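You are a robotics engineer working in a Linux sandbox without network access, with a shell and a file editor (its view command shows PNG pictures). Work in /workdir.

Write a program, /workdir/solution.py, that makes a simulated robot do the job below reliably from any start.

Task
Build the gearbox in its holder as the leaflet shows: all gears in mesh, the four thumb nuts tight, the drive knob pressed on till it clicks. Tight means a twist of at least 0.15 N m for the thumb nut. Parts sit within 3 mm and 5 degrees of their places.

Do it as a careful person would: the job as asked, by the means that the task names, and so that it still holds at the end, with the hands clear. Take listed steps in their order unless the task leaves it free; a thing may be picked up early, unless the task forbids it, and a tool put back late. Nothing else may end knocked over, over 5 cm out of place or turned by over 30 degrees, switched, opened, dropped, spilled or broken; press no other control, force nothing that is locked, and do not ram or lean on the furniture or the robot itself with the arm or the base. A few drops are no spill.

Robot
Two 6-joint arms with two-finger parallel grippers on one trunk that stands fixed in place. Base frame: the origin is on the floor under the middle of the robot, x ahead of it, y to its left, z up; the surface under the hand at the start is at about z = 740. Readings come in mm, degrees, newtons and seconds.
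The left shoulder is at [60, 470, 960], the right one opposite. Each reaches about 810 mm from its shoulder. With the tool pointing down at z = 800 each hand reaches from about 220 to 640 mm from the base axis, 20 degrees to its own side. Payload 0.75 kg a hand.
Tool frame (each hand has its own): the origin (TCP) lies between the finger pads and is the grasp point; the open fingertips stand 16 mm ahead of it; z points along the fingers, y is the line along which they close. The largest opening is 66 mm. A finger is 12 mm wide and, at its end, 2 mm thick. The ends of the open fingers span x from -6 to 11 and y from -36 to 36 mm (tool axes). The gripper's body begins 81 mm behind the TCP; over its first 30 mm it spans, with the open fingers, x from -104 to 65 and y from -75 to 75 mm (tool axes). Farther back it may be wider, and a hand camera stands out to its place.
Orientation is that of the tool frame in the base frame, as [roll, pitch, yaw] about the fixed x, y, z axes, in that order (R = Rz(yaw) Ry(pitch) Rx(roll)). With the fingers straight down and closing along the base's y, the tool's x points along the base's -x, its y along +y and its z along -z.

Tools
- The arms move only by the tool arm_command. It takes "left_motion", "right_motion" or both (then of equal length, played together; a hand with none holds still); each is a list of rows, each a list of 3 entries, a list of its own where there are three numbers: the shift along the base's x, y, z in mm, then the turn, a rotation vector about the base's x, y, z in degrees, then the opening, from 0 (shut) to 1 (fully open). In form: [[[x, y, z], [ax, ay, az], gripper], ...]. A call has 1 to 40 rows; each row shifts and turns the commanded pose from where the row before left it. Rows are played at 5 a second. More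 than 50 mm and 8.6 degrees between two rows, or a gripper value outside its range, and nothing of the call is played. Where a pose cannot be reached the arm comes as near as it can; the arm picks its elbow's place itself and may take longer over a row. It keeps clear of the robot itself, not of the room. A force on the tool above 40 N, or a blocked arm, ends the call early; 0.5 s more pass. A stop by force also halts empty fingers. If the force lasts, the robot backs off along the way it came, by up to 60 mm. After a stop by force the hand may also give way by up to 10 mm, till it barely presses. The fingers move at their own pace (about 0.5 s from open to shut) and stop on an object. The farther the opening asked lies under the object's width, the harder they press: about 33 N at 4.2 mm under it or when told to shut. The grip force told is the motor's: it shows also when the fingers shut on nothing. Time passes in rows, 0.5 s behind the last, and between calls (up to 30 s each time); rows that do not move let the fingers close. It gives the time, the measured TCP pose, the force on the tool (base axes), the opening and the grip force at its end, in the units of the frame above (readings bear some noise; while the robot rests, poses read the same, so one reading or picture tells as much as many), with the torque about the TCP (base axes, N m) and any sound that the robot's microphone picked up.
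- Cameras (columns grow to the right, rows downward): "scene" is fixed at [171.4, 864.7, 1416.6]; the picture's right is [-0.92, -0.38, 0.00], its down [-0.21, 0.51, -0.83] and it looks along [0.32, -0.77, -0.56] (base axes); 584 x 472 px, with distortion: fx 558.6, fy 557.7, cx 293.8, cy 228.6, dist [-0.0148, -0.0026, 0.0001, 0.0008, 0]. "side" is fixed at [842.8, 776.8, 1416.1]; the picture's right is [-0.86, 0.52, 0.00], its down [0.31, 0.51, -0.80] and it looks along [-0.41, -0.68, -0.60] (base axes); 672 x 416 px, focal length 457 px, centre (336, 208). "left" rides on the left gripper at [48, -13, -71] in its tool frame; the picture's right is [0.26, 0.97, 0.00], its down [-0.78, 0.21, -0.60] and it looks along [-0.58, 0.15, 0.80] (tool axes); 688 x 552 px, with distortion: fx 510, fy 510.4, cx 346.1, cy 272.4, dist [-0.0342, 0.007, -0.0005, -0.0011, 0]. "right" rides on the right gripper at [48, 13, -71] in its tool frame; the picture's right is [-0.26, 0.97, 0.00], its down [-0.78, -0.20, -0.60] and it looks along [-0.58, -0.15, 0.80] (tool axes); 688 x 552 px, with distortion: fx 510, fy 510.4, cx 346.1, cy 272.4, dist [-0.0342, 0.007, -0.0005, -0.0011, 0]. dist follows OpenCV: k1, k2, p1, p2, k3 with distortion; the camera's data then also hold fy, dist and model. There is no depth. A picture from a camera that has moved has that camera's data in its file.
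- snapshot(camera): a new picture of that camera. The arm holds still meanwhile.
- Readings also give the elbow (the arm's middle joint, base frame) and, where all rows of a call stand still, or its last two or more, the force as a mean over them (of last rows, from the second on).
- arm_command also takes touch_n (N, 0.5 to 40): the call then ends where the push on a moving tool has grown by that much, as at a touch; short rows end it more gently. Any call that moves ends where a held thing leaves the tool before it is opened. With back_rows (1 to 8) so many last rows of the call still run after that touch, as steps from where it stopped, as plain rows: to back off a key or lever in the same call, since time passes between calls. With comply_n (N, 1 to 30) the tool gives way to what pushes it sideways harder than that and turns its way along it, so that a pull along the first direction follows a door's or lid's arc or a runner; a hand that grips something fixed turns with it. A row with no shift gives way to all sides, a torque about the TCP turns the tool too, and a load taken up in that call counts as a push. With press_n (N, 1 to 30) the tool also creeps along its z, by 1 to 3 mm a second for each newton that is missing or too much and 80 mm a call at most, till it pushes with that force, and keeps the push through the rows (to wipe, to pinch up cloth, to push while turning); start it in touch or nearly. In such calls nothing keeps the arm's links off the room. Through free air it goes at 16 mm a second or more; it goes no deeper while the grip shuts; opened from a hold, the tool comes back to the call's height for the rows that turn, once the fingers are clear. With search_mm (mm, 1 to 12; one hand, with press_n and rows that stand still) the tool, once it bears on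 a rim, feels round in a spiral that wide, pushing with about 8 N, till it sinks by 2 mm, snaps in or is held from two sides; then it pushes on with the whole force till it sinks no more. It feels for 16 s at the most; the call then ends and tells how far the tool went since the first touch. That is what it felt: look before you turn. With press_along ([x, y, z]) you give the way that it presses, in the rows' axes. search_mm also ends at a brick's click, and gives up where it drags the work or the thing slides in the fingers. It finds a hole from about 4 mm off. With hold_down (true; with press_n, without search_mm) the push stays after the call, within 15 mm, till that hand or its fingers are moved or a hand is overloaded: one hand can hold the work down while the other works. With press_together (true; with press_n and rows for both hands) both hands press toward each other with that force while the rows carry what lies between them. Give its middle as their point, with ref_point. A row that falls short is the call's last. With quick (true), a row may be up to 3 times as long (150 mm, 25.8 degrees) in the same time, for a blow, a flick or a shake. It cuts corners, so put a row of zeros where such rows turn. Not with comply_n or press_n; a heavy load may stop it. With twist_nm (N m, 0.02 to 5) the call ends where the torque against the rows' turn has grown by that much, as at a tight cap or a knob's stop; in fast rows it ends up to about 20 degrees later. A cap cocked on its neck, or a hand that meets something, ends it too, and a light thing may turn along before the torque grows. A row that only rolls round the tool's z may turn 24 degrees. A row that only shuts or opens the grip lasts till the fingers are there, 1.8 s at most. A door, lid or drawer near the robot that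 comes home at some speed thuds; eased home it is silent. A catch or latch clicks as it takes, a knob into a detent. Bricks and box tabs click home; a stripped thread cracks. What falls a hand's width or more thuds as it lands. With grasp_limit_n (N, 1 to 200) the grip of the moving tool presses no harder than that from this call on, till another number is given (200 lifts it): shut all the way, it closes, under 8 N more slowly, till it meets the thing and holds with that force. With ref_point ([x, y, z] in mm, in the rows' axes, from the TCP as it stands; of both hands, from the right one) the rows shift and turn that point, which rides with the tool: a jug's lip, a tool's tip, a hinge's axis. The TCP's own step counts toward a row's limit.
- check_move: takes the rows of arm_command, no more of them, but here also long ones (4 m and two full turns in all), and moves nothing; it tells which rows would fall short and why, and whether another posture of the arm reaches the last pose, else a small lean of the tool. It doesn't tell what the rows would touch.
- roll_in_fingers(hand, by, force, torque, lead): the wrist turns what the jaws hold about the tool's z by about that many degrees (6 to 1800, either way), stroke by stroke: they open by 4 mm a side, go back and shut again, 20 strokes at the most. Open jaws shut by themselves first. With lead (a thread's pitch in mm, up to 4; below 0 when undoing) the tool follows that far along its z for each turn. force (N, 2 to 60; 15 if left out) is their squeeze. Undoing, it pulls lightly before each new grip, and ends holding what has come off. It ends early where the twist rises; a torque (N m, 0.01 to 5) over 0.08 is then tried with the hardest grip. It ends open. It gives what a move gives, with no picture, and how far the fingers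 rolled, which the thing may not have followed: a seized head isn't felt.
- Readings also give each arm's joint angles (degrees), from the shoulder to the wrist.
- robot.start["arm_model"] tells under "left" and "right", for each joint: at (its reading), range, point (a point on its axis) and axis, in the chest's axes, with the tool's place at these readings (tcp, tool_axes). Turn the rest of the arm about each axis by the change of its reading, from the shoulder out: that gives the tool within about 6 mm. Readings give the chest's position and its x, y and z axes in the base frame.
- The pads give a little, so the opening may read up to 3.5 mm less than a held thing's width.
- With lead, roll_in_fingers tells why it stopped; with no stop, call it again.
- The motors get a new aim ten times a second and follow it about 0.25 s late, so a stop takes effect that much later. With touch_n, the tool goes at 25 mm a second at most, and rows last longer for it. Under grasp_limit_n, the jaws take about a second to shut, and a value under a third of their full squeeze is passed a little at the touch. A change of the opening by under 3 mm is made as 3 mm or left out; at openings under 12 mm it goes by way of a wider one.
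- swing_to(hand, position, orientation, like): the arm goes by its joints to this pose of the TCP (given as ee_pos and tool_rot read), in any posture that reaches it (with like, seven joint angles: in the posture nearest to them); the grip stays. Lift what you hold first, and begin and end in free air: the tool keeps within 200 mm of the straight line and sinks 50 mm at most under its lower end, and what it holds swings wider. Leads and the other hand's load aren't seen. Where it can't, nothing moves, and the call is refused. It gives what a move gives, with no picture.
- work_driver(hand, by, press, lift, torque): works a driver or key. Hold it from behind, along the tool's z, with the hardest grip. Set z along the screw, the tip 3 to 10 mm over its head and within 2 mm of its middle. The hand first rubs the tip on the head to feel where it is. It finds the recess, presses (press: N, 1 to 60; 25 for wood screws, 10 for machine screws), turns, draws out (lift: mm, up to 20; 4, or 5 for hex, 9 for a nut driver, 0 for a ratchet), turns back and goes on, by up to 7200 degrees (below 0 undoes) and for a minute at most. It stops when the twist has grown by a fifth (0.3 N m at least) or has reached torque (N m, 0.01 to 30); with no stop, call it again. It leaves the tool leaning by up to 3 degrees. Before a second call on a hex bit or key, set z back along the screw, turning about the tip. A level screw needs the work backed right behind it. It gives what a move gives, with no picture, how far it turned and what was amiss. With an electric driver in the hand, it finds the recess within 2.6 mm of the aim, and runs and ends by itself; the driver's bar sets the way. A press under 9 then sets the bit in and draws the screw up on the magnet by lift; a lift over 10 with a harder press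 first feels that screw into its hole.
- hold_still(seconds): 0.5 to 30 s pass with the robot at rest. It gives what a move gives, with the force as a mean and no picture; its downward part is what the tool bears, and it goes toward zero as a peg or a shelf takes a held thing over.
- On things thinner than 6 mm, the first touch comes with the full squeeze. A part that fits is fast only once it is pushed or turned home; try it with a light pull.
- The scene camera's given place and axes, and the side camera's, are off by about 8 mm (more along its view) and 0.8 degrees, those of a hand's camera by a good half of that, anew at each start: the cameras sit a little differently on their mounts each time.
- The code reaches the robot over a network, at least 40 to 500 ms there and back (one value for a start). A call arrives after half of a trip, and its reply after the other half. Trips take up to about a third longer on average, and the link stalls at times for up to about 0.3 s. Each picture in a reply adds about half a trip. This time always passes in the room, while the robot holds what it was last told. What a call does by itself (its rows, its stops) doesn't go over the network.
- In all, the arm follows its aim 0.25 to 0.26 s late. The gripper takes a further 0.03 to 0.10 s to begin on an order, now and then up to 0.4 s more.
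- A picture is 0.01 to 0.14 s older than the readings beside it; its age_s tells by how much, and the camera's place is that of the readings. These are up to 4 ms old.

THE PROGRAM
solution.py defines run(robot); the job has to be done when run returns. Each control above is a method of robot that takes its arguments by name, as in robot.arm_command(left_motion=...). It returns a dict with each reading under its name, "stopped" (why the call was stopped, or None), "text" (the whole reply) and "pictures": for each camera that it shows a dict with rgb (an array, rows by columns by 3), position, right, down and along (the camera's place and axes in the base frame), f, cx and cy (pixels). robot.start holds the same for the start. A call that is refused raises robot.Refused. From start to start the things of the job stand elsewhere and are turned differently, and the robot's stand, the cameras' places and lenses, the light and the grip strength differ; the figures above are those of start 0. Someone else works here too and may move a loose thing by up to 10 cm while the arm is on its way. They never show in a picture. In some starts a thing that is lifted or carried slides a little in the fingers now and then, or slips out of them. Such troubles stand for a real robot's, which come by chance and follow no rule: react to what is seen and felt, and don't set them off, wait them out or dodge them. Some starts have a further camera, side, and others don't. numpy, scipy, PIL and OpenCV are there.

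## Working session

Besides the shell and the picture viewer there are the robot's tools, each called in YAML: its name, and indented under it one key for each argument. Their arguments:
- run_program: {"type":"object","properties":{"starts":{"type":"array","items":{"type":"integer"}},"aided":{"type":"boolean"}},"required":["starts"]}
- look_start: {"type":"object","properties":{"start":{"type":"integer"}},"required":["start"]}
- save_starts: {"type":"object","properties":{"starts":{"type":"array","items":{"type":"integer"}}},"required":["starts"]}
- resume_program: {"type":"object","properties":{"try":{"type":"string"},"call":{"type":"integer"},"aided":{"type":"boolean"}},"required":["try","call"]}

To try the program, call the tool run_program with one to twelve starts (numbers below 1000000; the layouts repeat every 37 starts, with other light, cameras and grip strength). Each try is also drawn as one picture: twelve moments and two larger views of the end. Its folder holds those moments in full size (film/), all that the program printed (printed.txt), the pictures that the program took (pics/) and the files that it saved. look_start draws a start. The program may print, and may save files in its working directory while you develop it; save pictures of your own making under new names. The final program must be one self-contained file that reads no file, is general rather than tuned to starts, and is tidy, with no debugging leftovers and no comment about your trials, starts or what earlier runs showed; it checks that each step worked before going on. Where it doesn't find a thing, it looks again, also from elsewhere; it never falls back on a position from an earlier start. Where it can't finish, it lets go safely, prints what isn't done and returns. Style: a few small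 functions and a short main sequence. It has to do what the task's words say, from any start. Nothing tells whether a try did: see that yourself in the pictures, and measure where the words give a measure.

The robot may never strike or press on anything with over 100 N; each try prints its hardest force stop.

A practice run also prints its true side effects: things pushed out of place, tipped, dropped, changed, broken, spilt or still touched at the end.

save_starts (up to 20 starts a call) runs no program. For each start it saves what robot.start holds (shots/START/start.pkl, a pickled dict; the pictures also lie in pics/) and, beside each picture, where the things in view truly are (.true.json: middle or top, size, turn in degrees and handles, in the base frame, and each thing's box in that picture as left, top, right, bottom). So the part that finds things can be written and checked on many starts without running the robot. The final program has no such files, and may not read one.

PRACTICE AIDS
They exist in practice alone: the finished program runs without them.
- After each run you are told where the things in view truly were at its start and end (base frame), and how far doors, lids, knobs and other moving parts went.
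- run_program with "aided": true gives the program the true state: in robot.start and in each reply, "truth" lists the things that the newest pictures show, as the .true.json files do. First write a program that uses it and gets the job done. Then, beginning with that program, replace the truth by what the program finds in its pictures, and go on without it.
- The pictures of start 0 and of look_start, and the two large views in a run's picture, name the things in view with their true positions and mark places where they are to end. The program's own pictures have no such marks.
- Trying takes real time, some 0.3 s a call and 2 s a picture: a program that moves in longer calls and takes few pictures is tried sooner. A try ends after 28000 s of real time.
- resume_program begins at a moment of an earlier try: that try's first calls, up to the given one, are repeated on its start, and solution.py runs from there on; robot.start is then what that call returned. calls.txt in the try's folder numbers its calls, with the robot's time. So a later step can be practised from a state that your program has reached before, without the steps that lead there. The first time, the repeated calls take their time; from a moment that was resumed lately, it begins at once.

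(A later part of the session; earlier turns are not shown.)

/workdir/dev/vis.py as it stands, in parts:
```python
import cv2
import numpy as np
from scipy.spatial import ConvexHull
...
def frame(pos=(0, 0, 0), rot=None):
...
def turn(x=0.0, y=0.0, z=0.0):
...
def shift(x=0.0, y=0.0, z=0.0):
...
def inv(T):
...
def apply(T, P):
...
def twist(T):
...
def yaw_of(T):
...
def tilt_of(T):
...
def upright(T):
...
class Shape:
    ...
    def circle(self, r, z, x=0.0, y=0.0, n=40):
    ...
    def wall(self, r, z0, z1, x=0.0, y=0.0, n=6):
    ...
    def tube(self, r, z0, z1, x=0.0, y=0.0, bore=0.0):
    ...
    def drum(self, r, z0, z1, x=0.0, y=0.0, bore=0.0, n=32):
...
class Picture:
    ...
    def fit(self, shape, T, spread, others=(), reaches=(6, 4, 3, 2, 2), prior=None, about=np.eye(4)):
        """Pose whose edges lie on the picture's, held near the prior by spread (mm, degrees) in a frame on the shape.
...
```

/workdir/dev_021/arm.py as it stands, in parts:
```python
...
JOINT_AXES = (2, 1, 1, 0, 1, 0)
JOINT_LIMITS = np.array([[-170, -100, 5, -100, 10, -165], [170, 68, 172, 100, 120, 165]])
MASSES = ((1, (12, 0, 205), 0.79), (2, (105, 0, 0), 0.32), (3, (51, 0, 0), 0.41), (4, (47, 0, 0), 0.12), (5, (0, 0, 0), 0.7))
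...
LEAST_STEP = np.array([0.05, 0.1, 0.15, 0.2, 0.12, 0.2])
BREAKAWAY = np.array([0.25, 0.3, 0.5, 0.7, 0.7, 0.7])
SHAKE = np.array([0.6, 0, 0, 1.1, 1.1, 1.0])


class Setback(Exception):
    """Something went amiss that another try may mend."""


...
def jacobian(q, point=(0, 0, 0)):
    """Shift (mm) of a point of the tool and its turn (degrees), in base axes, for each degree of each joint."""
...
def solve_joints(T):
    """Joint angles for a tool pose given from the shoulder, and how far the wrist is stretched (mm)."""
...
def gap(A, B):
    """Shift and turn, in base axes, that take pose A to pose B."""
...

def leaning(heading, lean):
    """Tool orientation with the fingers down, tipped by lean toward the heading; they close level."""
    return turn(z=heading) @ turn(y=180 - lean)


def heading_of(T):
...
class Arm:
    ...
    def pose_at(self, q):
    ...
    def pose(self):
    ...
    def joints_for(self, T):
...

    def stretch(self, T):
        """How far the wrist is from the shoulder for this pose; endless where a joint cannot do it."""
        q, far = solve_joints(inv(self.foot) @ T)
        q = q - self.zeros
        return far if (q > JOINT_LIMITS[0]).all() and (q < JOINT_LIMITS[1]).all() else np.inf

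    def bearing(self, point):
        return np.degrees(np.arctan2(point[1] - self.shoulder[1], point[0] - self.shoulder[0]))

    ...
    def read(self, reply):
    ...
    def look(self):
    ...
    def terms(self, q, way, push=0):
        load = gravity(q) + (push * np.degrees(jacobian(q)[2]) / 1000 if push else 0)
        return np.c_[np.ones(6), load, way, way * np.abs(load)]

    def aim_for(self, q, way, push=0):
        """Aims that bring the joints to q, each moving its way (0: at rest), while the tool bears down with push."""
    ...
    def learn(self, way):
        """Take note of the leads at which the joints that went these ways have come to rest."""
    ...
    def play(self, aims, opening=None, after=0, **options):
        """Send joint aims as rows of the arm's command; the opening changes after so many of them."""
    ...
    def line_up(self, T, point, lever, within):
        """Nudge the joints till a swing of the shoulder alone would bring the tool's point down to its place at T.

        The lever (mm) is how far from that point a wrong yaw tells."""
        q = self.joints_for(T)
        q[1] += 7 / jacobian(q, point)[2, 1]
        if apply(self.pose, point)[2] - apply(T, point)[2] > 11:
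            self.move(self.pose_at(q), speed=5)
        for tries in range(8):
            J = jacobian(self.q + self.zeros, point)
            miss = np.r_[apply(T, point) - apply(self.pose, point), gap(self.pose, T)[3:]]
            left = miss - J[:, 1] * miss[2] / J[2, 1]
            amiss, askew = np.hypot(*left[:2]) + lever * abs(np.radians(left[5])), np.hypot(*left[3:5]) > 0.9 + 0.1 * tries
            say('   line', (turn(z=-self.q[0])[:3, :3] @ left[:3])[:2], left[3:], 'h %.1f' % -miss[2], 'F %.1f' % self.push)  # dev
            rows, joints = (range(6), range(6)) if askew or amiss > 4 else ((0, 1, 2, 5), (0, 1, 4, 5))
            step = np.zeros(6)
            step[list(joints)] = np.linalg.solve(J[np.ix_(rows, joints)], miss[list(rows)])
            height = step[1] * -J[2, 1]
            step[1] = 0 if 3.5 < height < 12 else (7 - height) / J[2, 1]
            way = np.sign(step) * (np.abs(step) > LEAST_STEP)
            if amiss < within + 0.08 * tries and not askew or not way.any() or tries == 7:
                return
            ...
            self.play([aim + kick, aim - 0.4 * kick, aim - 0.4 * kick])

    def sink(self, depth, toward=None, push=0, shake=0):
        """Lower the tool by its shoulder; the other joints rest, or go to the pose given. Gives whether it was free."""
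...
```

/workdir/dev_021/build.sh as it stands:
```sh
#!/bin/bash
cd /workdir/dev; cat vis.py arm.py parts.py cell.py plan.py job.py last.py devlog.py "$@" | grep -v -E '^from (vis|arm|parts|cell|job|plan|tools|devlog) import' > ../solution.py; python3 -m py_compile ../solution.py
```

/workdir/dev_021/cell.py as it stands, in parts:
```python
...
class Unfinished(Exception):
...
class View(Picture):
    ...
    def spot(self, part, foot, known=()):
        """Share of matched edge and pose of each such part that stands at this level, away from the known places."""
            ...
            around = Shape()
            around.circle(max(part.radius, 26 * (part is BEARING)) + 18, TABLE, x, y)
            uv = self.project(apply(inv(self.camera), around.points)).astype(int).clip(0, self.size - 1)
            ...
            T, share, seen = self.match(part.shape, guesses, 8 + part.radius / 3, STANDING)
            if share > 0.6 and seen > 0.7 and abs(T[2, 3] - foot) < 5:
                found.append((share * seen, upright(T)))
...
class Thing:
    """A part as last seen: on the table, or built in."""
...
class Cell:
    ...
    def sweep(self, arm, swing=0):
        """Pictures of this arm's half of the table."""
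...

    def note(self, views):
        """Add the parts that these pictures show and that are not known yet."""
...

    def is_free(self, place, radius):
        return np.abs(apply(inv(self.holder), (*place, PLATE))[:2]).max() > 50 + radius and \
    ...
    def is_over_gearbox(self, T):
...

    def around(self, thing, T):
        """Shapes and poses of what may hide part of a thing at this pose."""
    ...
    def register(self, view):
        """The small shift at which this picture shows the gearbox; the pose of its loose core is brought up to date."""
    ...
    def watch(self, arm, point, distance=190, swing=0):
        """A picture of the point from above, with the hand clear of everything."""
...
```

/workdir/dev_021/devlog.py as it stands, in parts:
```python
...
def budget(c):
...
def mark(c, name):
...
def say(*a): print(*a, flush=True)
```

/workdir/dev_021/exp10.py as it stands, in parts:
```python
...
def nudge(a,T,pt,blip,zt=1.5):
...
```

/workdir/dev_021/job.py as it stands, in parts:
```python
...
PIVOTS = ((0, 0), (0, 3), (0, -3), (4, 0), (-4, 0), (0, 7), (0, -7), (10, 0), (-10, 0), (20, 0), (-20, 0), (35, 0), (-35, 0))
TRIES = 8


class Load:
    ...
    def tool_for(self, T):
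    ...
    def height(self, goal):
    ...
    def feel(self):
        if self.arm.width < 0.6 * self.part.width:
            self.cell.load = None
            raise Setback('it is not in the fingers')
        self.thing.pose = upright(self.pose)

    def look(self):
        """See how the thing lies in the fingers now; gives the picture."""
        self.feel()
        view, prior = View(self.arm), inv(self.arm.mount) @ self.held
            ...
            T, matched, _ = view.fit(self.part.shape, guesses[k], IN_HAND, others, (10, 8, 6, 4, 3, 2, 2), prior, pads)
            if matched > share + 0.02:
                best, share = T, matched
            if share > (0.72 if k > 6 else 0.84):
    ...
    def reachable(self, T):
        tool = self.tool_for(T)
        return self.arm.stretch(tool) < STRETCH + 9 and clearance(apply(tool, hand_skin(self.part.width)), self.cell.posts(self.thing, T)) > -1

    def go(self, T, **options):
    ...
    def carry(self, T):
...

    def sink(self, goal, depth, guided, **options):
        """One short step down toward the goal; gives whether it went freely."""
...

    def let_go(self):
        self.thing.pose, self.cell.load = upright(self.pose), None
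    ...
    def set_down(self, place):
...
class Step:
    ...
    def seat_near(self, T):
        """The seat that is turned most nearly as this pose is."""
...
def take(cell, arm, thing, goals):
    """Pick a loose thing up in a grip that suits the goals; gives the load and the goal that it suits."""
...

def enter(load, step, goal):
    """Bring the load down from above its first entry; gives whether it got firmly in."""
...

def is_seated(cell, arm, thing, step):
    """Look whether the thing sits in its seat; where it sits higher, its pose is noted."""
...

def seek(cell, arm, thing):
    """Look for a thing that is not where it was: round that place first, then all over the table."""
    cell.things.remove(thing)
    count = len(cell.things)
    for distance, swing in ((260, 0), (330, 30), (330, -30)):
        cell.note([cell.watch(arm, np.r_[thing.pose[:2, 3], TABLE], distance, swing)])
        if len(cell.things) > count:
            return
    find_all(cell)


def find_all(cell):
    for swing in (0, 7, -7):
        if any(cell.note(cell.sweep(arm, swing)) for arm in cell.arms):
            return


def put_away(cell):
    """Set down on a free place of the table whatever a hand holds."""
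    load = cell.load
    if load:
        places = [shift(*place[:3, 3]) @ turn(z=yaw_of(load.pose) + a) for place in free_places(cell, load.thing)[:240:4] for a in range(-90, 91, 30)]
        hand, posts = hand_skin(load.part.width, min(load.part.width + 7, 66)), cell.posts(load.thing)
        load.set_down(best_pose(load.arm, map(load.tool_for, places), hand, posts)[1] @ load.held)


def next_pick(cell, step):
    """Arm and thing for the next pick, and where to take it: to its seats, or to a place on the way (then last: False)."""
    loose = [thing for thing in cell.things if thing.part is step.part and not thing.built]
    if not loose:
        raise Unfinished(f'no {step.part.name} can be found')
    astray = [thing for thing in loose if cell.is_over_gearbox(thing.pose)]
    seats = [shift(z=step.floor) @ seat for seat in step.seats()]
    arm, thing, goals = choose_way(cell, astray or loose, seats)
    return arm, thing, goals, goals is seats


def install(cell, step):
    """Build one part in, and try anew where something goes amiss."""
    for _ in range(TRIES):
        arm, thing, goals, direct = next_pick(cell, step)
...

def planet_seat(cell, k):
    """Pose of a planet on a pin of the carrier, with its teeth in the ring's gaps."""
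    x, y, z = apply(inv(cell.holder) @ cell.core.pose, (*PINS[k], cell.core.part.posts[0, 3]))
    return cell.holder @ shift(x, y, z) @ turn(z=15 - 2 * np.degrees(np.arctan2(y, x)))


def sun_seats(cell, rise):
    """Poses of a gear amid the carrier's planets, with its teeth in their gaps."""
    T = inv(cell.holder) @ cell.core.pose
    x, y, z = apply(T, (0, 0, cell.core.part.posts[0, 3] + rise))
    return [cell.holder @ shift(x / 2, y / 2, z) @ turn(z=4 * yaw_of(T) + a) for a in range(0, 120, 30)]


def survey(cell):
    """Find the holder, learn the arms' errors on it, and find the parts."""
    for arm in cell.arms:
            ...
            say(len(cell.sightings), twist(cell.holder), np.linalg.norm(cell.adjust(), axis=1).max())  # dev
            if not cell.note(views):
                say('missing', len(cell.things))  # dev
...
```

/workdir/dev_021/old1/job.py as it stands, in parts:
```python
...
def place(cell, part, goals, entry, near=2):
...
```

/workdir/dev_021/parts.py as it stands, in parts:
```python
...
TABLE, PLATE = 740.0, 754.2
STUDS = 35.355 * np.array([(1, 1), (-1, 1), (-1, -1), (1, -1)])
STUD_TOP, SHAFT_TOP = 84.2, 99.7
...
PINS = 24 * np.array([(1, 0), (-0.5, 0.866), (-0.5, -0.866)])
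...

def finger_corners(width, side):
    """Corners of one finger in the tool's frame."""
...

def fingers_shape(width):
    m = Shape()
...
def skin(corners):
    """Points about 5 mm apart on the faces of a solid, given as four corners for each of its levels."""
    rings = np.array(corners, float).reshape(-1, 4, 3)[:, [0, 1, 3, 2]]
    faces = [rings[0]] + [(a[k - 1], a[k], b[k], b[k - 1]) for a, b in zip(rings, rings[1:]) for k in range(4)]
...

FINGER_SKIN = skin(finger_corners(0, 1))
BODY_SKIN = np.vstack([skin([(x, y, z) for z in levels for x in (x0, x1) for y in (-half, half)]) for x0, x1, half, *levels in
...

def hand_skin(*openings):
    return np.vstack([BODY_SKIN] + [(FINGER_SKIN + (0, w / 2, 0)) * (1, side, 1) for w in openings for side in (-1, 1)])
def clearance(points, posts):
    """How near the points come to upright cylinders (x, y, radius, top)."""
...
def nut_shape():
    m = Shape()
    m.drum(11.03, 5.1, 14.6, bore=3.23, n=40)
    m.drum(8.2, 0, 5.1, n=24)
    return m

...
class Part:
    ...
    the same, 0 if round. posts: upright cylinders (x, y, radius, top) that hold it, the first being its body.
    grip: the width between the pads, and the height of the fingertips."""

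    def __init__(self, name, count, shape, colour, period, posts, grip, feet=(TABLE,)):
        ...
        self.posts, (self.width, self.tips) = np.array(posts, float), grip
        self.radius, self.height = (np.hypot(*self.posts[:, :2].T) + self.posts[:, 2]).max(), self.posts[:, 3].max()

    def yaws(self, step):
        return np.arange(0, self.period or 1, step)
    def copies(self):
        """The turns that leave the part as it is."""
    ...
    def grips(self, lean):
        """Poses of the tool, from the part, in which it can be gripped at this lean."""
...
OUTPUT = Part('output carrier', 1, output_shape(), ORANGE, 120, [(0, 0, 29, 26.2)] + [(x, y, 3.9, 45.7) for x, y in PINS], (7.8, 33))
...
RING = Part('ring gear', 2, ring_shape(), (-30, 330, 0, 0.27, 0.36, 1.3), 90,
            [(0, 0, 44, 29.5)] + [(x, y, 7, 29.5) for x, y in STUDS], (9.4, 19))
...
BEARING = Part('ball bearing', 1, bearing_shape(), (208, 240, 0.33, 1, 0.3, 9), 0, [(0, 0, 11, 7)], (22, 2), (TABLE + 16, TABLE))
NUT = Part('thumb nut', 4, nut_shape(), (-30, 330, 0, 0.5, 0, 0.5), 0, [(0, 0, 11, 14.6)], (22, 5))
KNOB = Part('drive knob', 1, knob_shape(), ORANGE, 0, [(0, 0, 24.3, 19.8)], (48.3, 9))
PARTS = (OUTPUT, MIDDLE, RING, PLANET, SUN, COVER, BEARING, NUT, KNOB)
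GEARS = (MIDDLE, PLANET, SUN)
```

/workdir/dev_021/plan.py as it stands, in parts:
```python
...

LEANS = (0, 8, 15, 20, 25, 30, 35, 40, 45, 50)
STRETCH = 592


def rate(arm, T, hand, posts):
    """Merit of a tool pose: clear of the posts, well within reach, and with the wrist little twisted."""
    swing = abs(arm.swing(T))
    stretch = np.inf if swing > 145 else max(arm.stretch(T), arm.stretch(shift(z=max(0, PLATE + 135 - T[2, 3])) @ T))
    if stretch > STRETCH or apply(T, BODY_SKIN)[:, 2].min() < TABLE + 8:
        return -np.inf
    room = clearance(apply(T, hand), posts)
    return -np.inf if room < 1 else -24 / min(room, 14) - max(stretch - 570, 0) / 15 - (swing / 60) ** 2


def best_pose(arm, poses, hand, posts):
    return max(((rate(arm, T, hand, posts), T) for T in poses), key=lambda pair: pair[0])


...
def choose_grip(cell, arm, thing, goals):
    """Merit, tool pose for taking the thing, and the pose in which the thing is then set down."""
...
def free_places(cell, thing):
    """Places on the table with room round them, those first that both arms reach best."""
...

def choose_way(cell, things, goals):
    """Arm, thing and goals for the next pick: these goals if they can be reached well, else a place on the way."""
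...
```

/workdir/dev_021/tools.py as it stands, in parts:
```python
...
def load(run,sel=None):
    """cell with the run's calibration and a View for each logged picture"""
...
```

```bash
cd /workdir/dev; cat > q14.py <<'E'
from tools import *
from cell import *
import sys,glob
def kind(sh):
    for p in PARTS:
        if len(p.shape.tubes)==len(sh['tubes']) and np.allclose(np.array(p.shape.tubes),np.array(sh['tubes']),atol=.01): return p.name
    return 'thumb nut'
R={}
for run in sorted(glob.glob(f'/workdir/runs/{sys.argv[1]}_start*')):
    run=run.split('/')[-1]; c,_,D=load(run,[]); A={a.name:a for a in c.arms}
    held={l['call']:l for l in D['log'] if l['tag']=='held'}; cur=None; lastq={}; low=None
    ev=sorted([(n,'h',l) for n,l in held.items()]+[(n,'c',(k,kw,r)) for n,k,kw,r in D['trace']],key=lambda e:e[0])
    for n,t,x in ev:
        if t=='h': cur=(x['cam'],kind(x['fits'][0][0]),A[x['cam']].mount@x['fits'][0][1]); continue
        k,kw,r=x
        if k!='arm_command' or cur is None: continue
        h='left' if 'left_motion' in kw else 'right'; a=A[h]
        if h==cur[0] and (kw[h+'_motion'][-1][2]>0 or kw.get('quick')) and h in lastq:
            tool=a.pose_at(lastq[h]); P=inv(c.holder)@tool@cur[2]; p=P[:2,3]; name=cur[1]
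            if np.abs(p).max()<45:
                ideal=np.sign(p)*35.355 if name=='thumb nut' else 24*p/np.linalg.norm(p) if name=='planet gear' else 0*p
                u=(inv(c.holder)@leaning(heading_of(tool),0))[:2,0]*-1; e=p-ideal
                rad=p/np.linalg.norm(p)
                R.setdefault(name,[]).append((round(180-tilt_of(tool)),e@u,e@(-u[1],u[0]),P[2,3],tilt_of(P),rad@u))
            cur=None
        a.read(r); lastq[h]=a.q
for n,v in R.items():
    v=np.array(sorted(v)); print(n,len(v),'mean',v[:,1:3].mean(0),'std',v[:,1:3].std(0))
    if n=='planet gear':
        for m in (v[:,0]<20,v[:,0]>=20):
            w=v[m]; print('   along bias',(w[:,1]).sum()/(w[:,5]**2).sum(),len(w))
    else: print('   ',' '.join('%d:(%.1f,%.1f,z%.1f)'%tuple(x[:4]) for x in v))
E
python3 q14.py 021
```

```text
output carrier 7 mean [-0.05  0.13] std [0.62 0.28]
    0:(-0.8,0.5,z-8.0) 0:(0.7,0.3,z-7.0) 1:(0.1,0.4,z-8.7) 1:(0.3,-0.2,z-8.5) 5:(-1.1,0.1,z-8.4) 7:(-0.1,0.1,z-9.4) 25:(0.6,-0.3,z-6.9)
ring gear 14 mean [-0.2   0.24] std [0.47 0.4 ]
    0:(-0.4,0.5,z1.0) 0:(-0.4,0.3,z1.1) 0:(-0.2,0.7,z2.1) 0:(0.1,0.5,z30.9) 1:(-1.2,0.5,z1.8) 1:(-0.0,-0.1,z0.8) 8:(-0.5,-0.2,z33.5) 8:(-0.4,-0.2,z31.7) 8:(0.2,0.4,z33.0) 8:(0.3,0.7,z31.7) 9:(0.8,-0.0,z1.1) 25:(-0.2,-0.3,z31.2) 30:(-0.3,-0.3,z32.2) 36:(-0.6,0.8,z2.1)
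planet gear 41 mean [ 0.01 -0.08] std [0.66 0.38]
   along bias 0.045951871403216715 12
   along bias -0.005609844601320905 29
middle carrier 7 mean [ 0.22 -0.43] std [0.73 0.76]
    0:(0.1,1.0,z18.6) 0:(0.7,-0.9,z20.0) 1:(1.4,-0.4,z20.0) 7:(-0.9,-0.4,z18.7) 8:(-0.5,0.1,z18.5) 15:(0.1,-0.6,z20.1) 30:(0.8,-1.7,z18.6)
sun gear 6 mean [0.55 0.71] std [0.94 0.74]
    1:(0.9,1.2,z48.2) 14:(0.6,0.2,z48.6) 15:(0.7,-0.6,z48.3) 15:(2.1,1.2,z48.5) 20:(-0.2,1.6,z47.9) 31:(-0.9,0.8,z47.6)
cover 5 mean [ 0.31 -0.2 ] std [0.4  0.16]
    25:(0.5,-0.1,z60.9) 30:(-0.1,-0.5,z60.1) 30:(-0.1,-0.2,z60.9) 30:(0.4,0.0,z61.3) 35:(0.9,-0.3,z61.2)
ball bearing 5 mean [0.88 0.  ] std [1.04 0.56]
    30:(-1.0,-0.7,z84.0) 30:(0.8,0.1,z84.5) 30:(1.0,0.5,z84.9) 35:(1.4,0.7,z85.5) 47:(2.2,-0.6,z84.9)
thumb nut 18 mean [ 0.18 -0.11] std [1.6  0.74]
    1:(-1.1,-0.3,z82.4) 1:(-0.4,-0.7,z81.7) 1:(-0.0,0.1,z81.8) 2:(-0.4,0.2,z81.8) 15:(-0.6,0.9,z79.8) 15:(0.9,-0.0,z105.1) 20:(-0.5,-0.2,z81.9) 20:(-0.3,-0.5,z81.6) 21:(0.2,-2.1,z82.3) 21:(0.3,-0.1,z82.3) 22:(-0.7,0.3,z82.5) 25:(-0.6,-0.4,z82.3) 26:(-0.4,-0.3,z82.2) 31:(-0.8,0.2,z81.9) 32:(2.3,-0.5,z105.9) 35:(-0.7,0.2,z82.0) 36:(0.2,-0.5,z82.3) 37:(6.0,1.7,z82.2)
```

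```bash
cd /workdir/dev; python3 - <<'E'
def sub(path, pairs):
    s=open(path).read()
    for a,b in pairs:
        assert s.count(a)==1,(path,s.count(a),a[:70])
        s=s.replace(a,b)
    open(path,'w').write(s)
def between(path,a,b):
    s=open(path).read(); i=s.index(a); j=s.index(b,i) if b else len(s); return s[i:j]

sub('vis.py',[("import cv2\n","from itertools import product\n\nimport cv2\n")])

sub('arm.py',[
("[[-170, -100, 5, -100, 10, -165], [170, 68, 172, 100, 120, 165]]","[[-170, -100, 5, -100, 9, -165], [170, 69.2, 172, 100, 120, 165]]"),
("SHAKE = np.array([0.6, 0, 0, 1.1, 1.1, 1.0])\n","RELUCTANCE = np.array([0.02, 0.02, 3, 0.1, 0.05, 0.002])\n"),
(between('arm.py',"    def stretch(self, T):","    def bearing("),
'''    def strain(self, T):
        """How hard this pose is on the arm: 0 well within its limits, endless beyond them."""
        q, far = solve_joints(inv(self.foot) @ T)
        q = q - self.zeros
        if far > 602 or (q < JOINT_LIMITS[0]).any() or (q > JOINT_LIMITS[1]).any():
            return np.inf
        return max(far - 570, 0) / 15 + max(far - 590, 0) / 2 + max(q[1] - 66, 0) + max(24 - q[4], 0) / 6

'''),
("def leaning(heading, lean):",'''def nudge(J, miss):
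    """Steps of the shoulder, and of as few other joints as will do, that take up a miss."""
    ways = []
    for used in product((0, 1), (1,), *4 * [(0, 1)]):
        A = J * used
        step = np.linalg.solve(A.T @ A + 0.01 * np.eye(6), A.T @ miss)
        if np.delete(np.abs(step) >= LEAST_STEP * used, 1).all():
            ways.append((np.sum((miss - A @ step) ** 2) + 0.5 * np.sum((A * LEAST_STEP) ** 2) + 0.01 * step @ step, step))
    return min(ways, key=lambda way: way[0])[1]


def leaning(heading, lean):'''),
('''            rows, joints = (range(6), range(6)) if askew or amiss > 4 else ((0, 1, 2, 5), (0, 1, 4, 5))
            step = np.zeros(6)
            step[list(joints)] = np.linalg.solve(J[np.ix_(rows, joints)], miss[list(rows)])
''','''            if amiss > 25:
                raise Setback(f'the {self.name} arm does not get there')
            step = nudge(J * weights[:, None], miss * weights)
'''),
("        q = self.joints_for(T)\n        q[1] += 7","        q, weights = self.joints_for(T), np.array([1, 1, 1, 0.6, 0.6, np.radians(lever)])\n        q[1] += 7"),
(between('arm.py',"    def sink(self, depth",None),
'''    def sink(self, depth, toward=None, push=0):
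        """Lower the tool by its shoulder; the other joints rest, or go to the pose given. Gives whether it was free."""
        J = jacobian(self.q + self.zeros)
        step = np.zeros(6) if toward is None else self.joints_for(toward) - self.q
        step[1] += (-depth - J[2] @ step) / J[2, 1]
        way = np.sign(step) * (np.abs(step) > 1.7 * LEAST_STEP)
        way[1] = 1
        n = int(depth / 2.5) + 1
        aims = [self.aim_for(self.q + step * (k + 1) / n, way, push) for k in range(n)]
        self.play(aims + aims[-1:])
        if self.push < 4.5 and not push:
            self.learn(np.eye(6)[1])
        return self.push < 6

    def spiral(self, T, point, radius, rocking):
        """Bear down lightly while the tool's point goes twice round its place at T, rocking by so many degrees."""
        weights = np.array([1, 1, 1, 0.15, 0.15, 0.3])
        J = jacobian(self.q + self.zeros, point) * weights[:, None]
        steps = np.linalg.solve(J.T @ J + np.diag(RELUCTANCE), J.T) * weights
        centre = np.r_[(apply(T, point) - apply(self.pose, point))[:2], -1, 0, 0, gap(self.pose, T)[5]]
        aims, last = [], self.q
        for k, r in enumerate([*np.linspace(radius - 0.8, radius, 16), 0]):
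            q = self.q + steps @ (centre + (r * np.cos(k * np.pi / 4), r * np.sin(k * np.pi / 4), 0, 0, 0, rocking * np.sin(k * 1.18)))
            way, last = np.tanh((q - last) / 0.05), q
            way[1] = 1
            aims.append(self.aim_for(q, way, push=SPIRAL_PUSH[0]))
        self.play(aims + aims[-1:])
'''),
("\n\nclass Setback","SPIRAL_PUSH = [2]  # dev\n\n\nclass Setback"),
("np.abs(load)]","np.abs(load)]"),
])

sub('parts.py',[
(between('parts.py',"def finger_corners","def fingers_shape"),
'''def loft(*levels):
    """Corners of a solid from its levels, each a z with the spans along x and y."""
    return np.array([(x, y, z) for z, *span in levels for x in span[:2] for y in span[2:]], float)


def finger_corners(width, side):
    """Corners of one finger in the tool's frame."""
    corners = loft((16.3, -1, 8.4, -0.1, 1.5), (-18, -23.4, 14.7, 3.5, 17.3), (-35, -30, 18, 5.2, 26), (-75, -32, 25, 5.2, 28))
    return (corners + (0, width / 2, 0)) * (1, side, 1)


'''),
("    rings = np.array(corners, float).reshape","    rings = corners.reshape"),
(between('parts.py',"FINGER_SKIN = ","def hand_skin"),
'''FINGER_SKIN = np.vstack([skin(finger_corners(0, 1)), skin(loft((-35, 15, 19, 6, 27), (-46, 15, 30, 6, 28), (-56, 15, 29, 6, 28)))])
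RAIL = loft((-70, -20, 16, -76, 76), (-96, -23, 19, -76, 76))
WRIST = loft((-90, -30, 26, -33, 33), (-200, -30, 30, -30, 30))
CAMERA = loft((-63, 38, 47, -24, 24), (-69, 28, 57, -26, 26), (-80, 17, 65, -26, 26), (-93, 17, 55, -22, 22))
BRACKET = loft((-98, -106, -25, -24, 24), (-140, -106, -25, -24, 24))
BODY_SKIN = np.vstack([skin(solid) for solid in (RAIL, WRIST, CAMERA, BRACKET)])


'''),
('''    m.drum(11.03, 5.1, 14.6, bore=3.23, n=40)
    m.drum(8.2, 0, 5.1, n=24)
''','''    m.circle(11, 14)
    m.circle(3.31, 14, n=26)
    m.circle(11.3, 4.3)
    m.wall(11.3, 4.3, 14)
    m.tube(11, 4.3, 14, bore=3.31)
    m.drum(6.5, 0, 4.3, n=24)
'''),
("[(0, 0, 11, 14.6)], (22, 5))","[(0, 0, 11, 14)], (22, 4.8))"),
])

sub('cell.py',[
("around.circle(max(part.radius, 26 * (part is BEARING)) + 18, TABLE, x, y)","around.circle(part.radius + (10 if foot == TABLE else 33), TABLE, x, y)"),
("if share > 0.6 and seen > 0.7 and","if share > 0.5 and seen > 0.7 and"),
(between('cell.py',"    def note(self, views):","    def is_free("),
'''    def missing(self, part):
        return part.count - sum(thing.part is part for thing in self.things)

    def note(self, views, least=0.7):
        """Add the parts that these pictures show well and that are not known yet; gives the doubtful finds."""
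        doubtful = []
        for part in filter(self.missing, PARTS):
            known = [thing.pose for thing in self.things]
            found = [find for view in views for foot in part.feet for find in view.spot(part, foot, known)]
            for merit, T in sorted(found, key=lambda find: -find[0]):
                if merit < least:
                    doubtful.append((part, T))
                elif self.missing(part) and self.is_free(T[:2, 3], part.radius / 2):
                    self.things.append(Thing(part, T))
                    if part is BEARING and T[2, 3] > TABLE + 8:
                        self.stand = T[:2, 3]
        return doubtful

    def find(self, views):
        """Note what these pictures show, with a closer look at doubtful finds; gives whether all parts are known."""
        for part, T in self.note(views):
            if self.missing(part) and self.is_free(T[:2, 3], part.radius / 2):
                say('  closer', part.name, T[:3, 3])  # dev
                self.note([self.watch(self.arm_near(T), T[:3, 3], 220)], 0.62)
        return not any(map(self.missing, PARTS))

    def arm_near(self, T):
        return min(self.arms, key=lambda arm: np.linalg.norm(arm.shoulder - T[:3, 3]))

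'''),
("    def around(self, thing, T):",'''    def posts_to_come(self):
        """The finished gearbox, as upright cylinders."""
        posts = [(0, 0, 44, 76), (0, 0, 16, 86), (0, 0, 4, SHAFT_TOP)] + [(x, y, 11, 92) for x, y in STUDS]
        return np.array([(*apply(self.holder, (x, y, 0))[:2], radius, PLATE + top) for x, y, radius, top in posts])

    def on_core(self, T):
        """This pose, shifted to the axis or the pin of the loose core that is nearest."""
        places = apply(self.core.pose, [(x, y, 0) for x, y in ((0, 0), *PINS)])[:, :2]
        return frame((*places[np.linalg.norm(places - T[:2, 3], axis=1).argmin()], T[2, 3]), T[:3, :3])

    def around(self, thing, T):'''),
])

sub('plan.py',[
("LEANS = (0, 8, 15, 20, 25, 30, 35, 40, 45, 50)\nSTRETCH = 592\n","LEANS = (0, 8, 15, 20, 25, 30, 35, 40, 45, 50, 55)\n"),
(between('plan.py',"    swing = abs(arm.swing(T))","def best_pose"),
'''    swing = abs(arm.swing(T))
    strain = np.inf if swing > 145 else arm.strain(T)
    if strain < np.inf:
        strain = max(strain, arm.strain(shift(z=max(0, PLATE + 135 - T[2, 3])) @ T))
    if strain == np.inf or apply(T, BODY_SKIN)[:, 2].min() < TABLE + 6:
        return -np.inf
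    room = clearance(apply(T, hand), posts)
    return -np.inf if room < 1 else -24 / min(room, 14) - strain - (swing / 60) ** 2


'''),
("def choose_way(",'''def will_be_hemmed_in(cell, thing):
    """Whether the finished gearbox would leave no good grip on a loose thing."""
    part = thing.part
    hand, posts = hand_skin(part.width, min(part.width + 14, 66)), np.r_[cell.posts(thing), cell.posts_to_come()]
    poses = (thing.pose @ copy @ grip for lean in LEANS[:-2] for grip in part.grips(lean) for copy in part.copies())
    return 0 < thing.pose[0, 3] - cell.holder[0, 3] < 200 and not any(rate(arm, T, hand, posts) > -7 for T in poses for arm in cell.arms)


def choose_clearing(cell):
    """Arm, thing and goals for moving a thing aside that will be hemmed in and can be taken now; else None."""
    best = (-np.inf, None)
    for thing in cell.things:
        if not thing.built and not cell.is_over_gearbox(thing.pose) and will_be_hemmed_in(cell, thing):
            stops = [place @ turn(z=a) for place in free_places(cell, thing)[:150:6] for a in thing.part.yaws(30)]
            for arm in cell.arms:
                merit, _, stop = choose_grip(cell, arm, thing, stops)
                if merit > best[0]:
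                    best = (merit, (arm, thing, [shift(*stop[:3, 3]) @ turn(z=a) for a in thing.part.yaws(15)]))
    return best[1]


def choose_way('''),
])

sub('job.py',[
("TRIES = 8\n",'''TRIES = 12


def persist(action, *arguments):
    """Do something, and do it anew where it meets a setback."""
    for _ in range(2):
        try:
            return action(*arguments)
        except Setback as trouble:
            print(f'Trying again: {trouble}')
    return action(*arguments)
'''),
('''        if self.arm.width < 0.6 * self.part.width:
            self.cell.load = None
            raise Setback('it is not in the fingers')
        self.thing.pose = upright(self.pose)
''','''        self.thing.pose = upright(self.pose)
        if self.arm.width < 0.6 * self.part.width:
            self.cell.load = None
            raise Setback('it is not in the fingers')
'''),
('''            if matched > share + 0.02:
''','''            matched -= 0.005 * tilt_of(inv(prior) @ T)
            if matched > share + 0.02:
'''),
("return self.arm.stretch(tool) < STRETCH + 9 and","return self.arm.strain(tool) < np.inf and"),
(between('job.py',"    def sink(self, goal, depth","    def let_go("),
'''    def sink(self, goal, depth, guided):
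        """One short step down toward the goal; gives whether it went freely."""
        before = self.height(goal)
        free = self.arm.sink(depth, self.tool_for(shift(z=before - depth) @ goal) if guided else None)
        say('   sink %.1f' % depth, twist(inv(goal) @ self.pose), 'F %.1f' % self.arm.push, 'g' * guided)  # dev
        self.feel()
        return before - self.height(goal) > (0.25 if free else 0.55) * depth

    def wriggle(self, goal, radius):
        """Feel round the goal for the way in; gives whether it sank."""
        before = self.height(goal)
        rocking = min(np.degrees(radius / self.part.lever), 12) if self.part.period else 0
        self.arm.spiral(self.tool_for(shift(z=before) @ goal), self.held[:3, 3], radius, rocking)
        say('   spiral %.1f' % radius, twist(inv(goal) @ self.pose), 'F %.1f' % self.arm.push)  # dev
        self.feel()
        return before - self.height(goal) > 0.9

    def lower(self, goal, floor, guided=True):
        """Feel the way down till the thing is only floor above the goal, or till it sticks for good."""
        radius = 1.6
        while self.height(goal) > floor + 1:
            free = self.sink(goal, np.clip(self.height(goal) - floor, 2.5, 6 if guided else 4.5), guided)
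            while not free:
                if self.height(goal) < floor + 1.6 or radius > 4.5:
                    return
                free = self.wriggle(goal, radius)
                radius += 0.9 * (not free)

'''),
(between('job.py',"def enter(load","def is_seated"),
'''def enter(load, step, goal, error):
    """Bring the load down from above its first entry; gives whether it got firmly in."""
    for entry in step.entries:
        floats = entry == step.entries[0] and load.part not in (OUTPUT, RING, NUT)
        floats = floats and load.cell.core  # dev
        target = error @ (load.cell.on_core(goal) if floats else goal)
        load.arm.line_up(load.tool_for(shift(z=entry - 0.5) @ target), load.held[:3, 3], load.part.lever, 0.5)
        load.sink(target, load.height(target) - entry - 0.5, False)
        load.lower(target, max(entry - 4, step.floor), guided=False)
        if load.height(target) > max(entry - 2.3, step.firm) or np.hypot(*(load.pose - target)[:2, 3]) > 3:
            return False
    load.lower(error @ goal, step.floor)
    return load.height(error @ goal) < step.firm


def insert(load, step, goal):
    """Carry the load over its seat and lower it in, looking again and starting anew where it sticks."""
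    above, low, goal = shift(z=step.entries[0] + 13), shift(z=step.floor), step.seat_near(goal)
    if not (load.reachable(low @ goal) and load.reachable(above @ goal)):
        raise Setback('it lies badly in the fingers')
    load.carry(above @ goal)
    load.arm.heard.clear()
    for twist_by in (0, 0, 10, -10):
        error = load.cell.register(load.look())
        goal = step.seat_near(goal)
        if not load.reachable(low @ goal):
            raise Setback('it lies badly in the fingers')
        if enter(load, step, goal @ turn(z=twist_by * (load.part in GEARS)), error):
            return step.finish(load)
        say('  stuck at %.1f' % load.height(goal))  # dev
        load.go(shift(z=step.entries[0] + 13 - load.height(goal)) @ load.pose, speed=5)
    raise Setback('it does not go in')


'''),
(between('job.py',"def seek(","def planet_seat"),
'''def seek(cell, arm, thing):
    """Look for a thing that is not where it was: round that place first, then all over the table."""
    cell.things = [other for other in cell.things if other is not thing]
    for distance, swing in ((260, 0), (330, 30), (330, -30)):
        cell.find([cell.watch(arm, np.r_[thing.pose[:2, 3], TABLE], distance, swing)])
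        if not cell.missing(thing.part):
            return
    find_all(cell)


def find_all(cell):
    for swing in (0, 7, -7):
        if any(cell.find(cell.sweep(arm, swing)) for arm in cell.arms):
            return


def put_away(cell):
    """Set down on a free place of the table whatever a hand holds; gives whether there was something."""
    load = cell.load
    if load:
        load.feel()
        places = [shift(*place[:3, 3]) @ turn(z=yaw_of(load.pose) + a) for place in free_places(cell, load.thing)[:240:4] for a in range(-90, 91, 30)]
        hand, posts = hand_skin(load.part.width, min(load.part.width + 7, 66)), cell.posts(load.thing)
        load.set_down(best_pose(load.arm, map(load.tool_for, places), hand, posts)[1] @ load.held)
    return bool(load)


def next_pick(cell, step):
    """Arm, thing and goals for the next pick, and whether these are its seats rather than a place on the table."""
    loose = [thing for thing in cell.things if thing.part is step.part and not thing.built]
    if not loose:
        raise Unfinished(f'no {step.part.name} can be found')
    astray = [thing for thing in loose if cell.is_over_gearbox(thing.pose)]
    seats = [shift(z=step.floor) @ seat for seat in step.seats()]
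    arm, thing, goals = not astray and choose_clearing(cell) or choose_way(cell, astray or loose, seats)
    return arm, thing, goals, goals is seats


def install(cell, step):
    """Build one part in, and try anew where something goes amiss."""
    for _ in range(TRIES):
        arm, thing, goals, direct = next_pick(cell, step)
        try:
            load, goal = take(cell, arm, thing, goals)
            if not direct:
                load.set_down(goal)
                continue
            insert(load, step, goal)
            thing.built = step.part is KNOB
        except Setback as trouble:
            print(f'{thing.part.name}: {trouble}')
            budget(cell)  # dev
            if persist(put_away, cell):
                continue
        if not direct or not cell.is_over_gearbox(thing.pose):
            persist(seek, cell, arm, thing)
        elif thing.built or persist(is_seated, cell, arm, thing, step):
            mark(cell, step.part.name + ' %d' % sum(t.built and t.part is step.part for t in cell.things))  # dev
            return thing
        else:  # dev
            say('== not seated'); budget(cell)  # dev
    raise Unfinished(f'the {step.part.name} would not go in')


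'''),
(between('job.py',"def planet_seat","def survey"),
'''def planet_seat(cell, k):
    """Pose of a planet on a pin of the carrier, with its teeth in the ring's gaps."""
    x, y, z = apply(inv(cell.holder) @ cell.core.pose, (*PINS[k], cell.core.part.posts[0, 3]))
    angle = np.degrees(np.arctan2(y, x))
    return cell.holder @ turn(z=angle) @ shift(*PINS[0], z) @ turn(z=15 - 3 * angle)


def sun_seats(cell, rise):
    """Poses of a gear amid the carrier's planets, with its teeth in their gaps."""
    T = inv(cell.holder) @ cell.core.pose
    z = T[2, 3] + cell.core.part.posts[0, 3] + rise
    return [cell.holder @ shift(z=z) @ turn(z=4 * yaw_of(T) + a) for a in range(0, 120, 30)]


'''),
("if not cell.note(views):","if not cell.find(views):"),
])
sub('parts.py',[("self.posts[:, 3].max()\n","self.posts[:, 3].max()\n        self.lever = {0: 2, 90: 50}.get(period, 13)\n"),
("    grip: the width between the pads, and the height of the fingertips.\"\"\"","    grip: the width between the pads, and the height of the fingertips. lever: the radius at which its turn has to fit.\"\"\"")])
E
sed -i 's/^BREAKAWAY = \(.*\)$/BREAKAWAY = \1/' arm.py; grep -n "SPIRAL_PUSH" -B2 -A2 arm.py | head -20; ./build.sh; (timeout 570 python3 sim.py "range(0,37,2)" > s0.txt &  timeout 570 python3 sim.py "range(1,37,2)" > s1.txt; wait); sort -n s0.txt s1.txt | python3 -c "
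import sys
for l in sys.stdin:
    h,*r=l.strip().split('s ',1); P=r[0].split(' | ') if r else []
    print(h,' | '.join(p for p in P if '->' in p or 'FAIL' in p or int(p.split()[1])<-14))"
```

```text
12-BREAKAWAY = np.array([0.25, 0.3, 0.5, 0.7, 0.7, 0.7])
13-RELUCTANCE = np.array([0.02, 0.02, 3, 0.1, 0.05, 0.002])
14:SPIRAL_PUSH = [2]  # dev
15-
16-
--
306-            way, last = np.tanh((q - last) / 0.05), q
307-            way[1] = 1
308:            aims.append(self.aim_for(q, way, push=SPIRAL_PUSH[0]))
309-        self.play(aims + aims[-1:])
0 [530.  50.] 29 pla(353,-17) -16 l lean 30 q2 43 q4 -33 q5 27/44 | pla->(535,-428) -3 r lean 0 q2 40 q4 -0 q5 53/64
1 [480.  50.] 21s 
2 [480. 150.] 28 pla->(579,93) -11 l lean 35 q2 66 q4 -37 q5 61/27 | pla->(329,-231) -3 r lean 0 q2 25 q4 -0 q5 38/56 | pla->(351,-307) -3 r lean 0 q2 22 q4 -0 q5 35/56 | pla->(558,-123) -5 r lean 15 q2 55 q4 0 q5 52/32 | dri->(454,-261) -3 r lean 0 q2 36 q4 0 q5 48/65
3 [480.  50.] 25 thu->(634,37) -14 l lean 40 q2 69 q4 -3 q5 31/24 | thu->(583,30) -26 r lean 55 q2 67 q4 68 q5 19/40
4 [530.   0.] 52 pla(410,14) -27 r lean 50 q2 47 q4 -92 q5 28/20 | thu->(460,110) -3 l lean 0 q2 52 q4 0 q5 63/63
5 [480.  50.] 25 
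6 [530.   0.] 51 rin->(432,262) -3 l lean 0 q2 32 q4 0 q5 46/48 | pla(384,-14) -27 l lean 50 q2 47 q4 87 q5 33/20
7 [430. 100.] 38 pla->(275,-313) -3 r lean 0 q2 14 q4 0 q5 27/62
8 [530. 100.] 29 pla->(635,-156) -6 r lean 30 q2 57 q4 11 q5 35/24 | bal->(387,-258) -3 r lean 0 q2 28 q4 0 q5 42/63 | dri->(523,-235) -3 r lean 0 q2 48 q4 0 q5 60/65
9 [530.   0.] 56 rin->(569,267) -3 l lean 0 q2 53 q4 0 q5 66/54 | pla(396,-55) -27 l lean 50 q2 57 q4 66 q5 47/20 | thu->(332,267) -3 l lean 0 q2 24 q4 -0 q5 34/63
10 [530. 100.] 31 pla->(690,-216) -7 r lean 35 q2 59 q4 -1 q5 30/24 | pla->(435,-393) -3 r lean 0 q2 28 q4 0 q5 40/64 | cov->(541,-98) -5 r lean 20 q2 51 q4 -1 q5 43/47 | bal->(359,-275) -3 r lean 0 q2 24 q4 0 q5 38/63 | thu->(393,-195) -3 r lean 0 q2 35 q4 -0 q5 46/63 | dri->(476,-252) -3 r lean 0 q2 40 q4 0 q5 51/65
11 [480. -50.] 28 rin(567,102) -16 l lean 25 q2 53 q4 5 q5 39/58
12 [530. 100.] 34 pla->(542,-325) -3 r lean 0 q2 45 q4 -0 q5 58/62 | pla->(333,-300) -3 r lean 0 q2 20 q4 0 q5 33/62 | bal->(466,-243) -3 r lean 0 q2 38 q4 0 q5 52/64 | thu->(608,0) -15 r lean 45 q2 67 q4 -15 q5 23/24 | dri->(619,-72) -7 r lean 35 q2 62 q4 6 q5 32/25
13 [530. 150.] 30 pla->(508,-114) -4 r lean 8 q2 52 q4 0 q5 57/50 | pla->(696,123) -12 l lean 45 q2 66 q4 -10 q5 23/26 | bal->(419,-162) -3 r lean 0 q2 39 q4 -0 q5 53/63 | dri->(525,-186) -3 r lean 0 q2 53 q4 -0 q5 65/65
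14 [530. 100.] 32 pla->(471,-116) -3 r lean 0 q2 52 q4 0 q5 65/67 | pla->(550,-344) -3 r lean 0 q2 45 q4 0 q5 58/67 | cov->(563,-119) -6 r lean 25 q2 50 q4 -3 q5 35/40 | bal->(395,-252) -3 r lean 0 q2 29 q4 0 q5 43/66 | thu->(684,135) -13 l lean 35 q2 69 q4 5 q5 39/25
15 [530.   0.] 70 mid->(629,2) -17 l lean 50 q2 66 q4 -50 q5 36/26 | rin->(405,233) -3 l lean 0 q2 31 q4 -0 q5 45/45 | rin->(366,195) -3 l lean 0 q2 30 q4 0 q5 44/46 | rin(366,180) -15 r lean 40 q2 67 q4 -4 q5 32/50 | pla(320,52) -28 l lean 50 q2 42 q4 -74 q5 50/20
16 [530. 100.] 36 pla->(321,-298) -3 r lean 0 q2 19 q4 -0 q5 32/59 | pla->(599,-265) -4 r lean 8 q2 53 q4 -0 q5 58/46 | cov->(582,-61) -6 r lean 30 q2 58 q4 2 q5 36/25 | bal->(389,-246) -3 r lean 0 q2 29 q4 0 q5 43/58 | FAIL no way was found to take the thumb nut to its place[array([642.,  86.])]
17 [480. 150.] 30 pla->(600,113) -6 l lean 25 q2 57 q4 0 q5 42/28 | pla->(453,-271) -3 r lean 0 q2 35 q4 -0 q5 48/64 | pla->(513,-256) -3 r lean 0 q2 44 q4 -0 q5 57/64 | bal->(299,-239) -3 r lean 0 q2 21 q4 0 q5 35/63
18 [480.  50.] 22 thu->(606,35) -12 l lean 35 q2 66 q4 -14 q5 38/27 | pla->(256,-278) -4 r lean 0 q2 15 q4 -0 q5 28/64
19 [480. 150.] 25 pla->(376,-332) -3 r lean 0 q2 23 q4 -0 q5 36/64 | pla->(623,-133) -6 r lean 30 q2 57 q4 5 q5 34/24 | pla->(292,-232) -3 r lean 0 q2 22 q4 0 q5 35/64 | pla->(596,-73) -6 r lean 30 q2 59 q4 -5 q5 37/26
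20 [480.  50.] 21s 
21 [480.   0.] 23 rin->(562,321) -3 l lean 0 q2 47 q4 0 q5 61/50
22 [530.  50.] 58 rin(383,432) -22 l lean 8 q2 18 q4 5 q5 25/73 | pla(330,-53) -28 l lean 50 q2 46 q4 -91 q5 30/15 | pla->(671,-68) -14 r lean 45 q2 69 q4 -1 q5 25/24 | thu->(619,-41) -9 r lean 40 q2 65 q4 17 q5 29/25 | thu->(510,-250) -3 r lean 0 q2 45 q4 0 q5 56/63
23 [480. 150.] 28 pla->(569,-35) -7 r lean 30 q2 60 q4 0 q5 37/25 | pla->(472,-157) -3 r lean 0 q2 47 q4 -0 q5 60/51 | pla->(478,-253) -3 r lean 0 q2 40 q4 -0 q5 52/51 | bal->(323,-201) -3 r lean 0 q2 26 q4 -0 q5 40/63
24 [430. -50.] 15 FAIL no way was found to take the ring gear to its place[array([334., 596.]), array([548., 497.])]
25 [480.  50.] 28 pla->(579,55) -14 l lean 50 q2 66 q4 -58 q5 52/27
26 [530. -50.] 29 rin->(468,207) -3 l lean 0 q2 40 q4 -0 q5 54/49 | rin->(613,287) -4 l lean 0 q2 54 q4 0 q5 68/59 | pla->(553,102) -5 l lean 20 q2 53 q4 -0 q5 44/34
27 [430. 100.] 37 pla->(499,-111) -4 r lean 8 q2 51 q4 0 q5 56/50 | thu->(532,31) -8 r lean 35 q2 65 q4 21 q5 38/25 | thu->(198,-251) -12 r lean 35 q2 29 q4 26 q5 59/25
28 [480.  50.] 42 pla->(439,-244) -4 r lean 8 q2 31 q4 0 q5 36/55 | FAIL no way was found to take the thumb nut to its place[array([580.,  41.])]
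29 [480. 150.] 29 pla->(586,78) -10 l lean 25 q2 61 q4 -13 q5 48/33 | pla->(432,-278) -3 r lean 0 q2 32 q4 0 q5 45/64 | bal->(462,-201) -3 r lean 0 q2 41 q4 -0 q5 55/63 | dri->(554,-167) -4 r lean 8 q2 55 q4 -0 q5 58/51
30 [480.   0.] 28 rin->(482,303) -3 l lean 0 q2 36 q4 0 q5 50/50
31 [530. 100.] 18 pla->(636,-213) -5 r lean 20 q2 57 q4 2 q5 48/30 | FAIL no way was found to take the planet gear to its place[array([654.,  50.])]
32 [530. 150.] 25 pla->(622,185) -9 l lean 35 q2 59 q4 -39 q5 52/31 | pla->(534,-97) -5 r lean 15 q2 54 q4 0 q5 51/46 | thu->(482,-126) -4 r lean 8 q2 48 q4 0 q5 50/55
33 [480. -50.] 25 sun->(601,-61) -8 r lean 30 q2 60 q4 4 q5 42/26
35 [480.  50.] 21 pla->(603,-26) -8 r lean 35 q2 66 q4 8 q5 37/29
```

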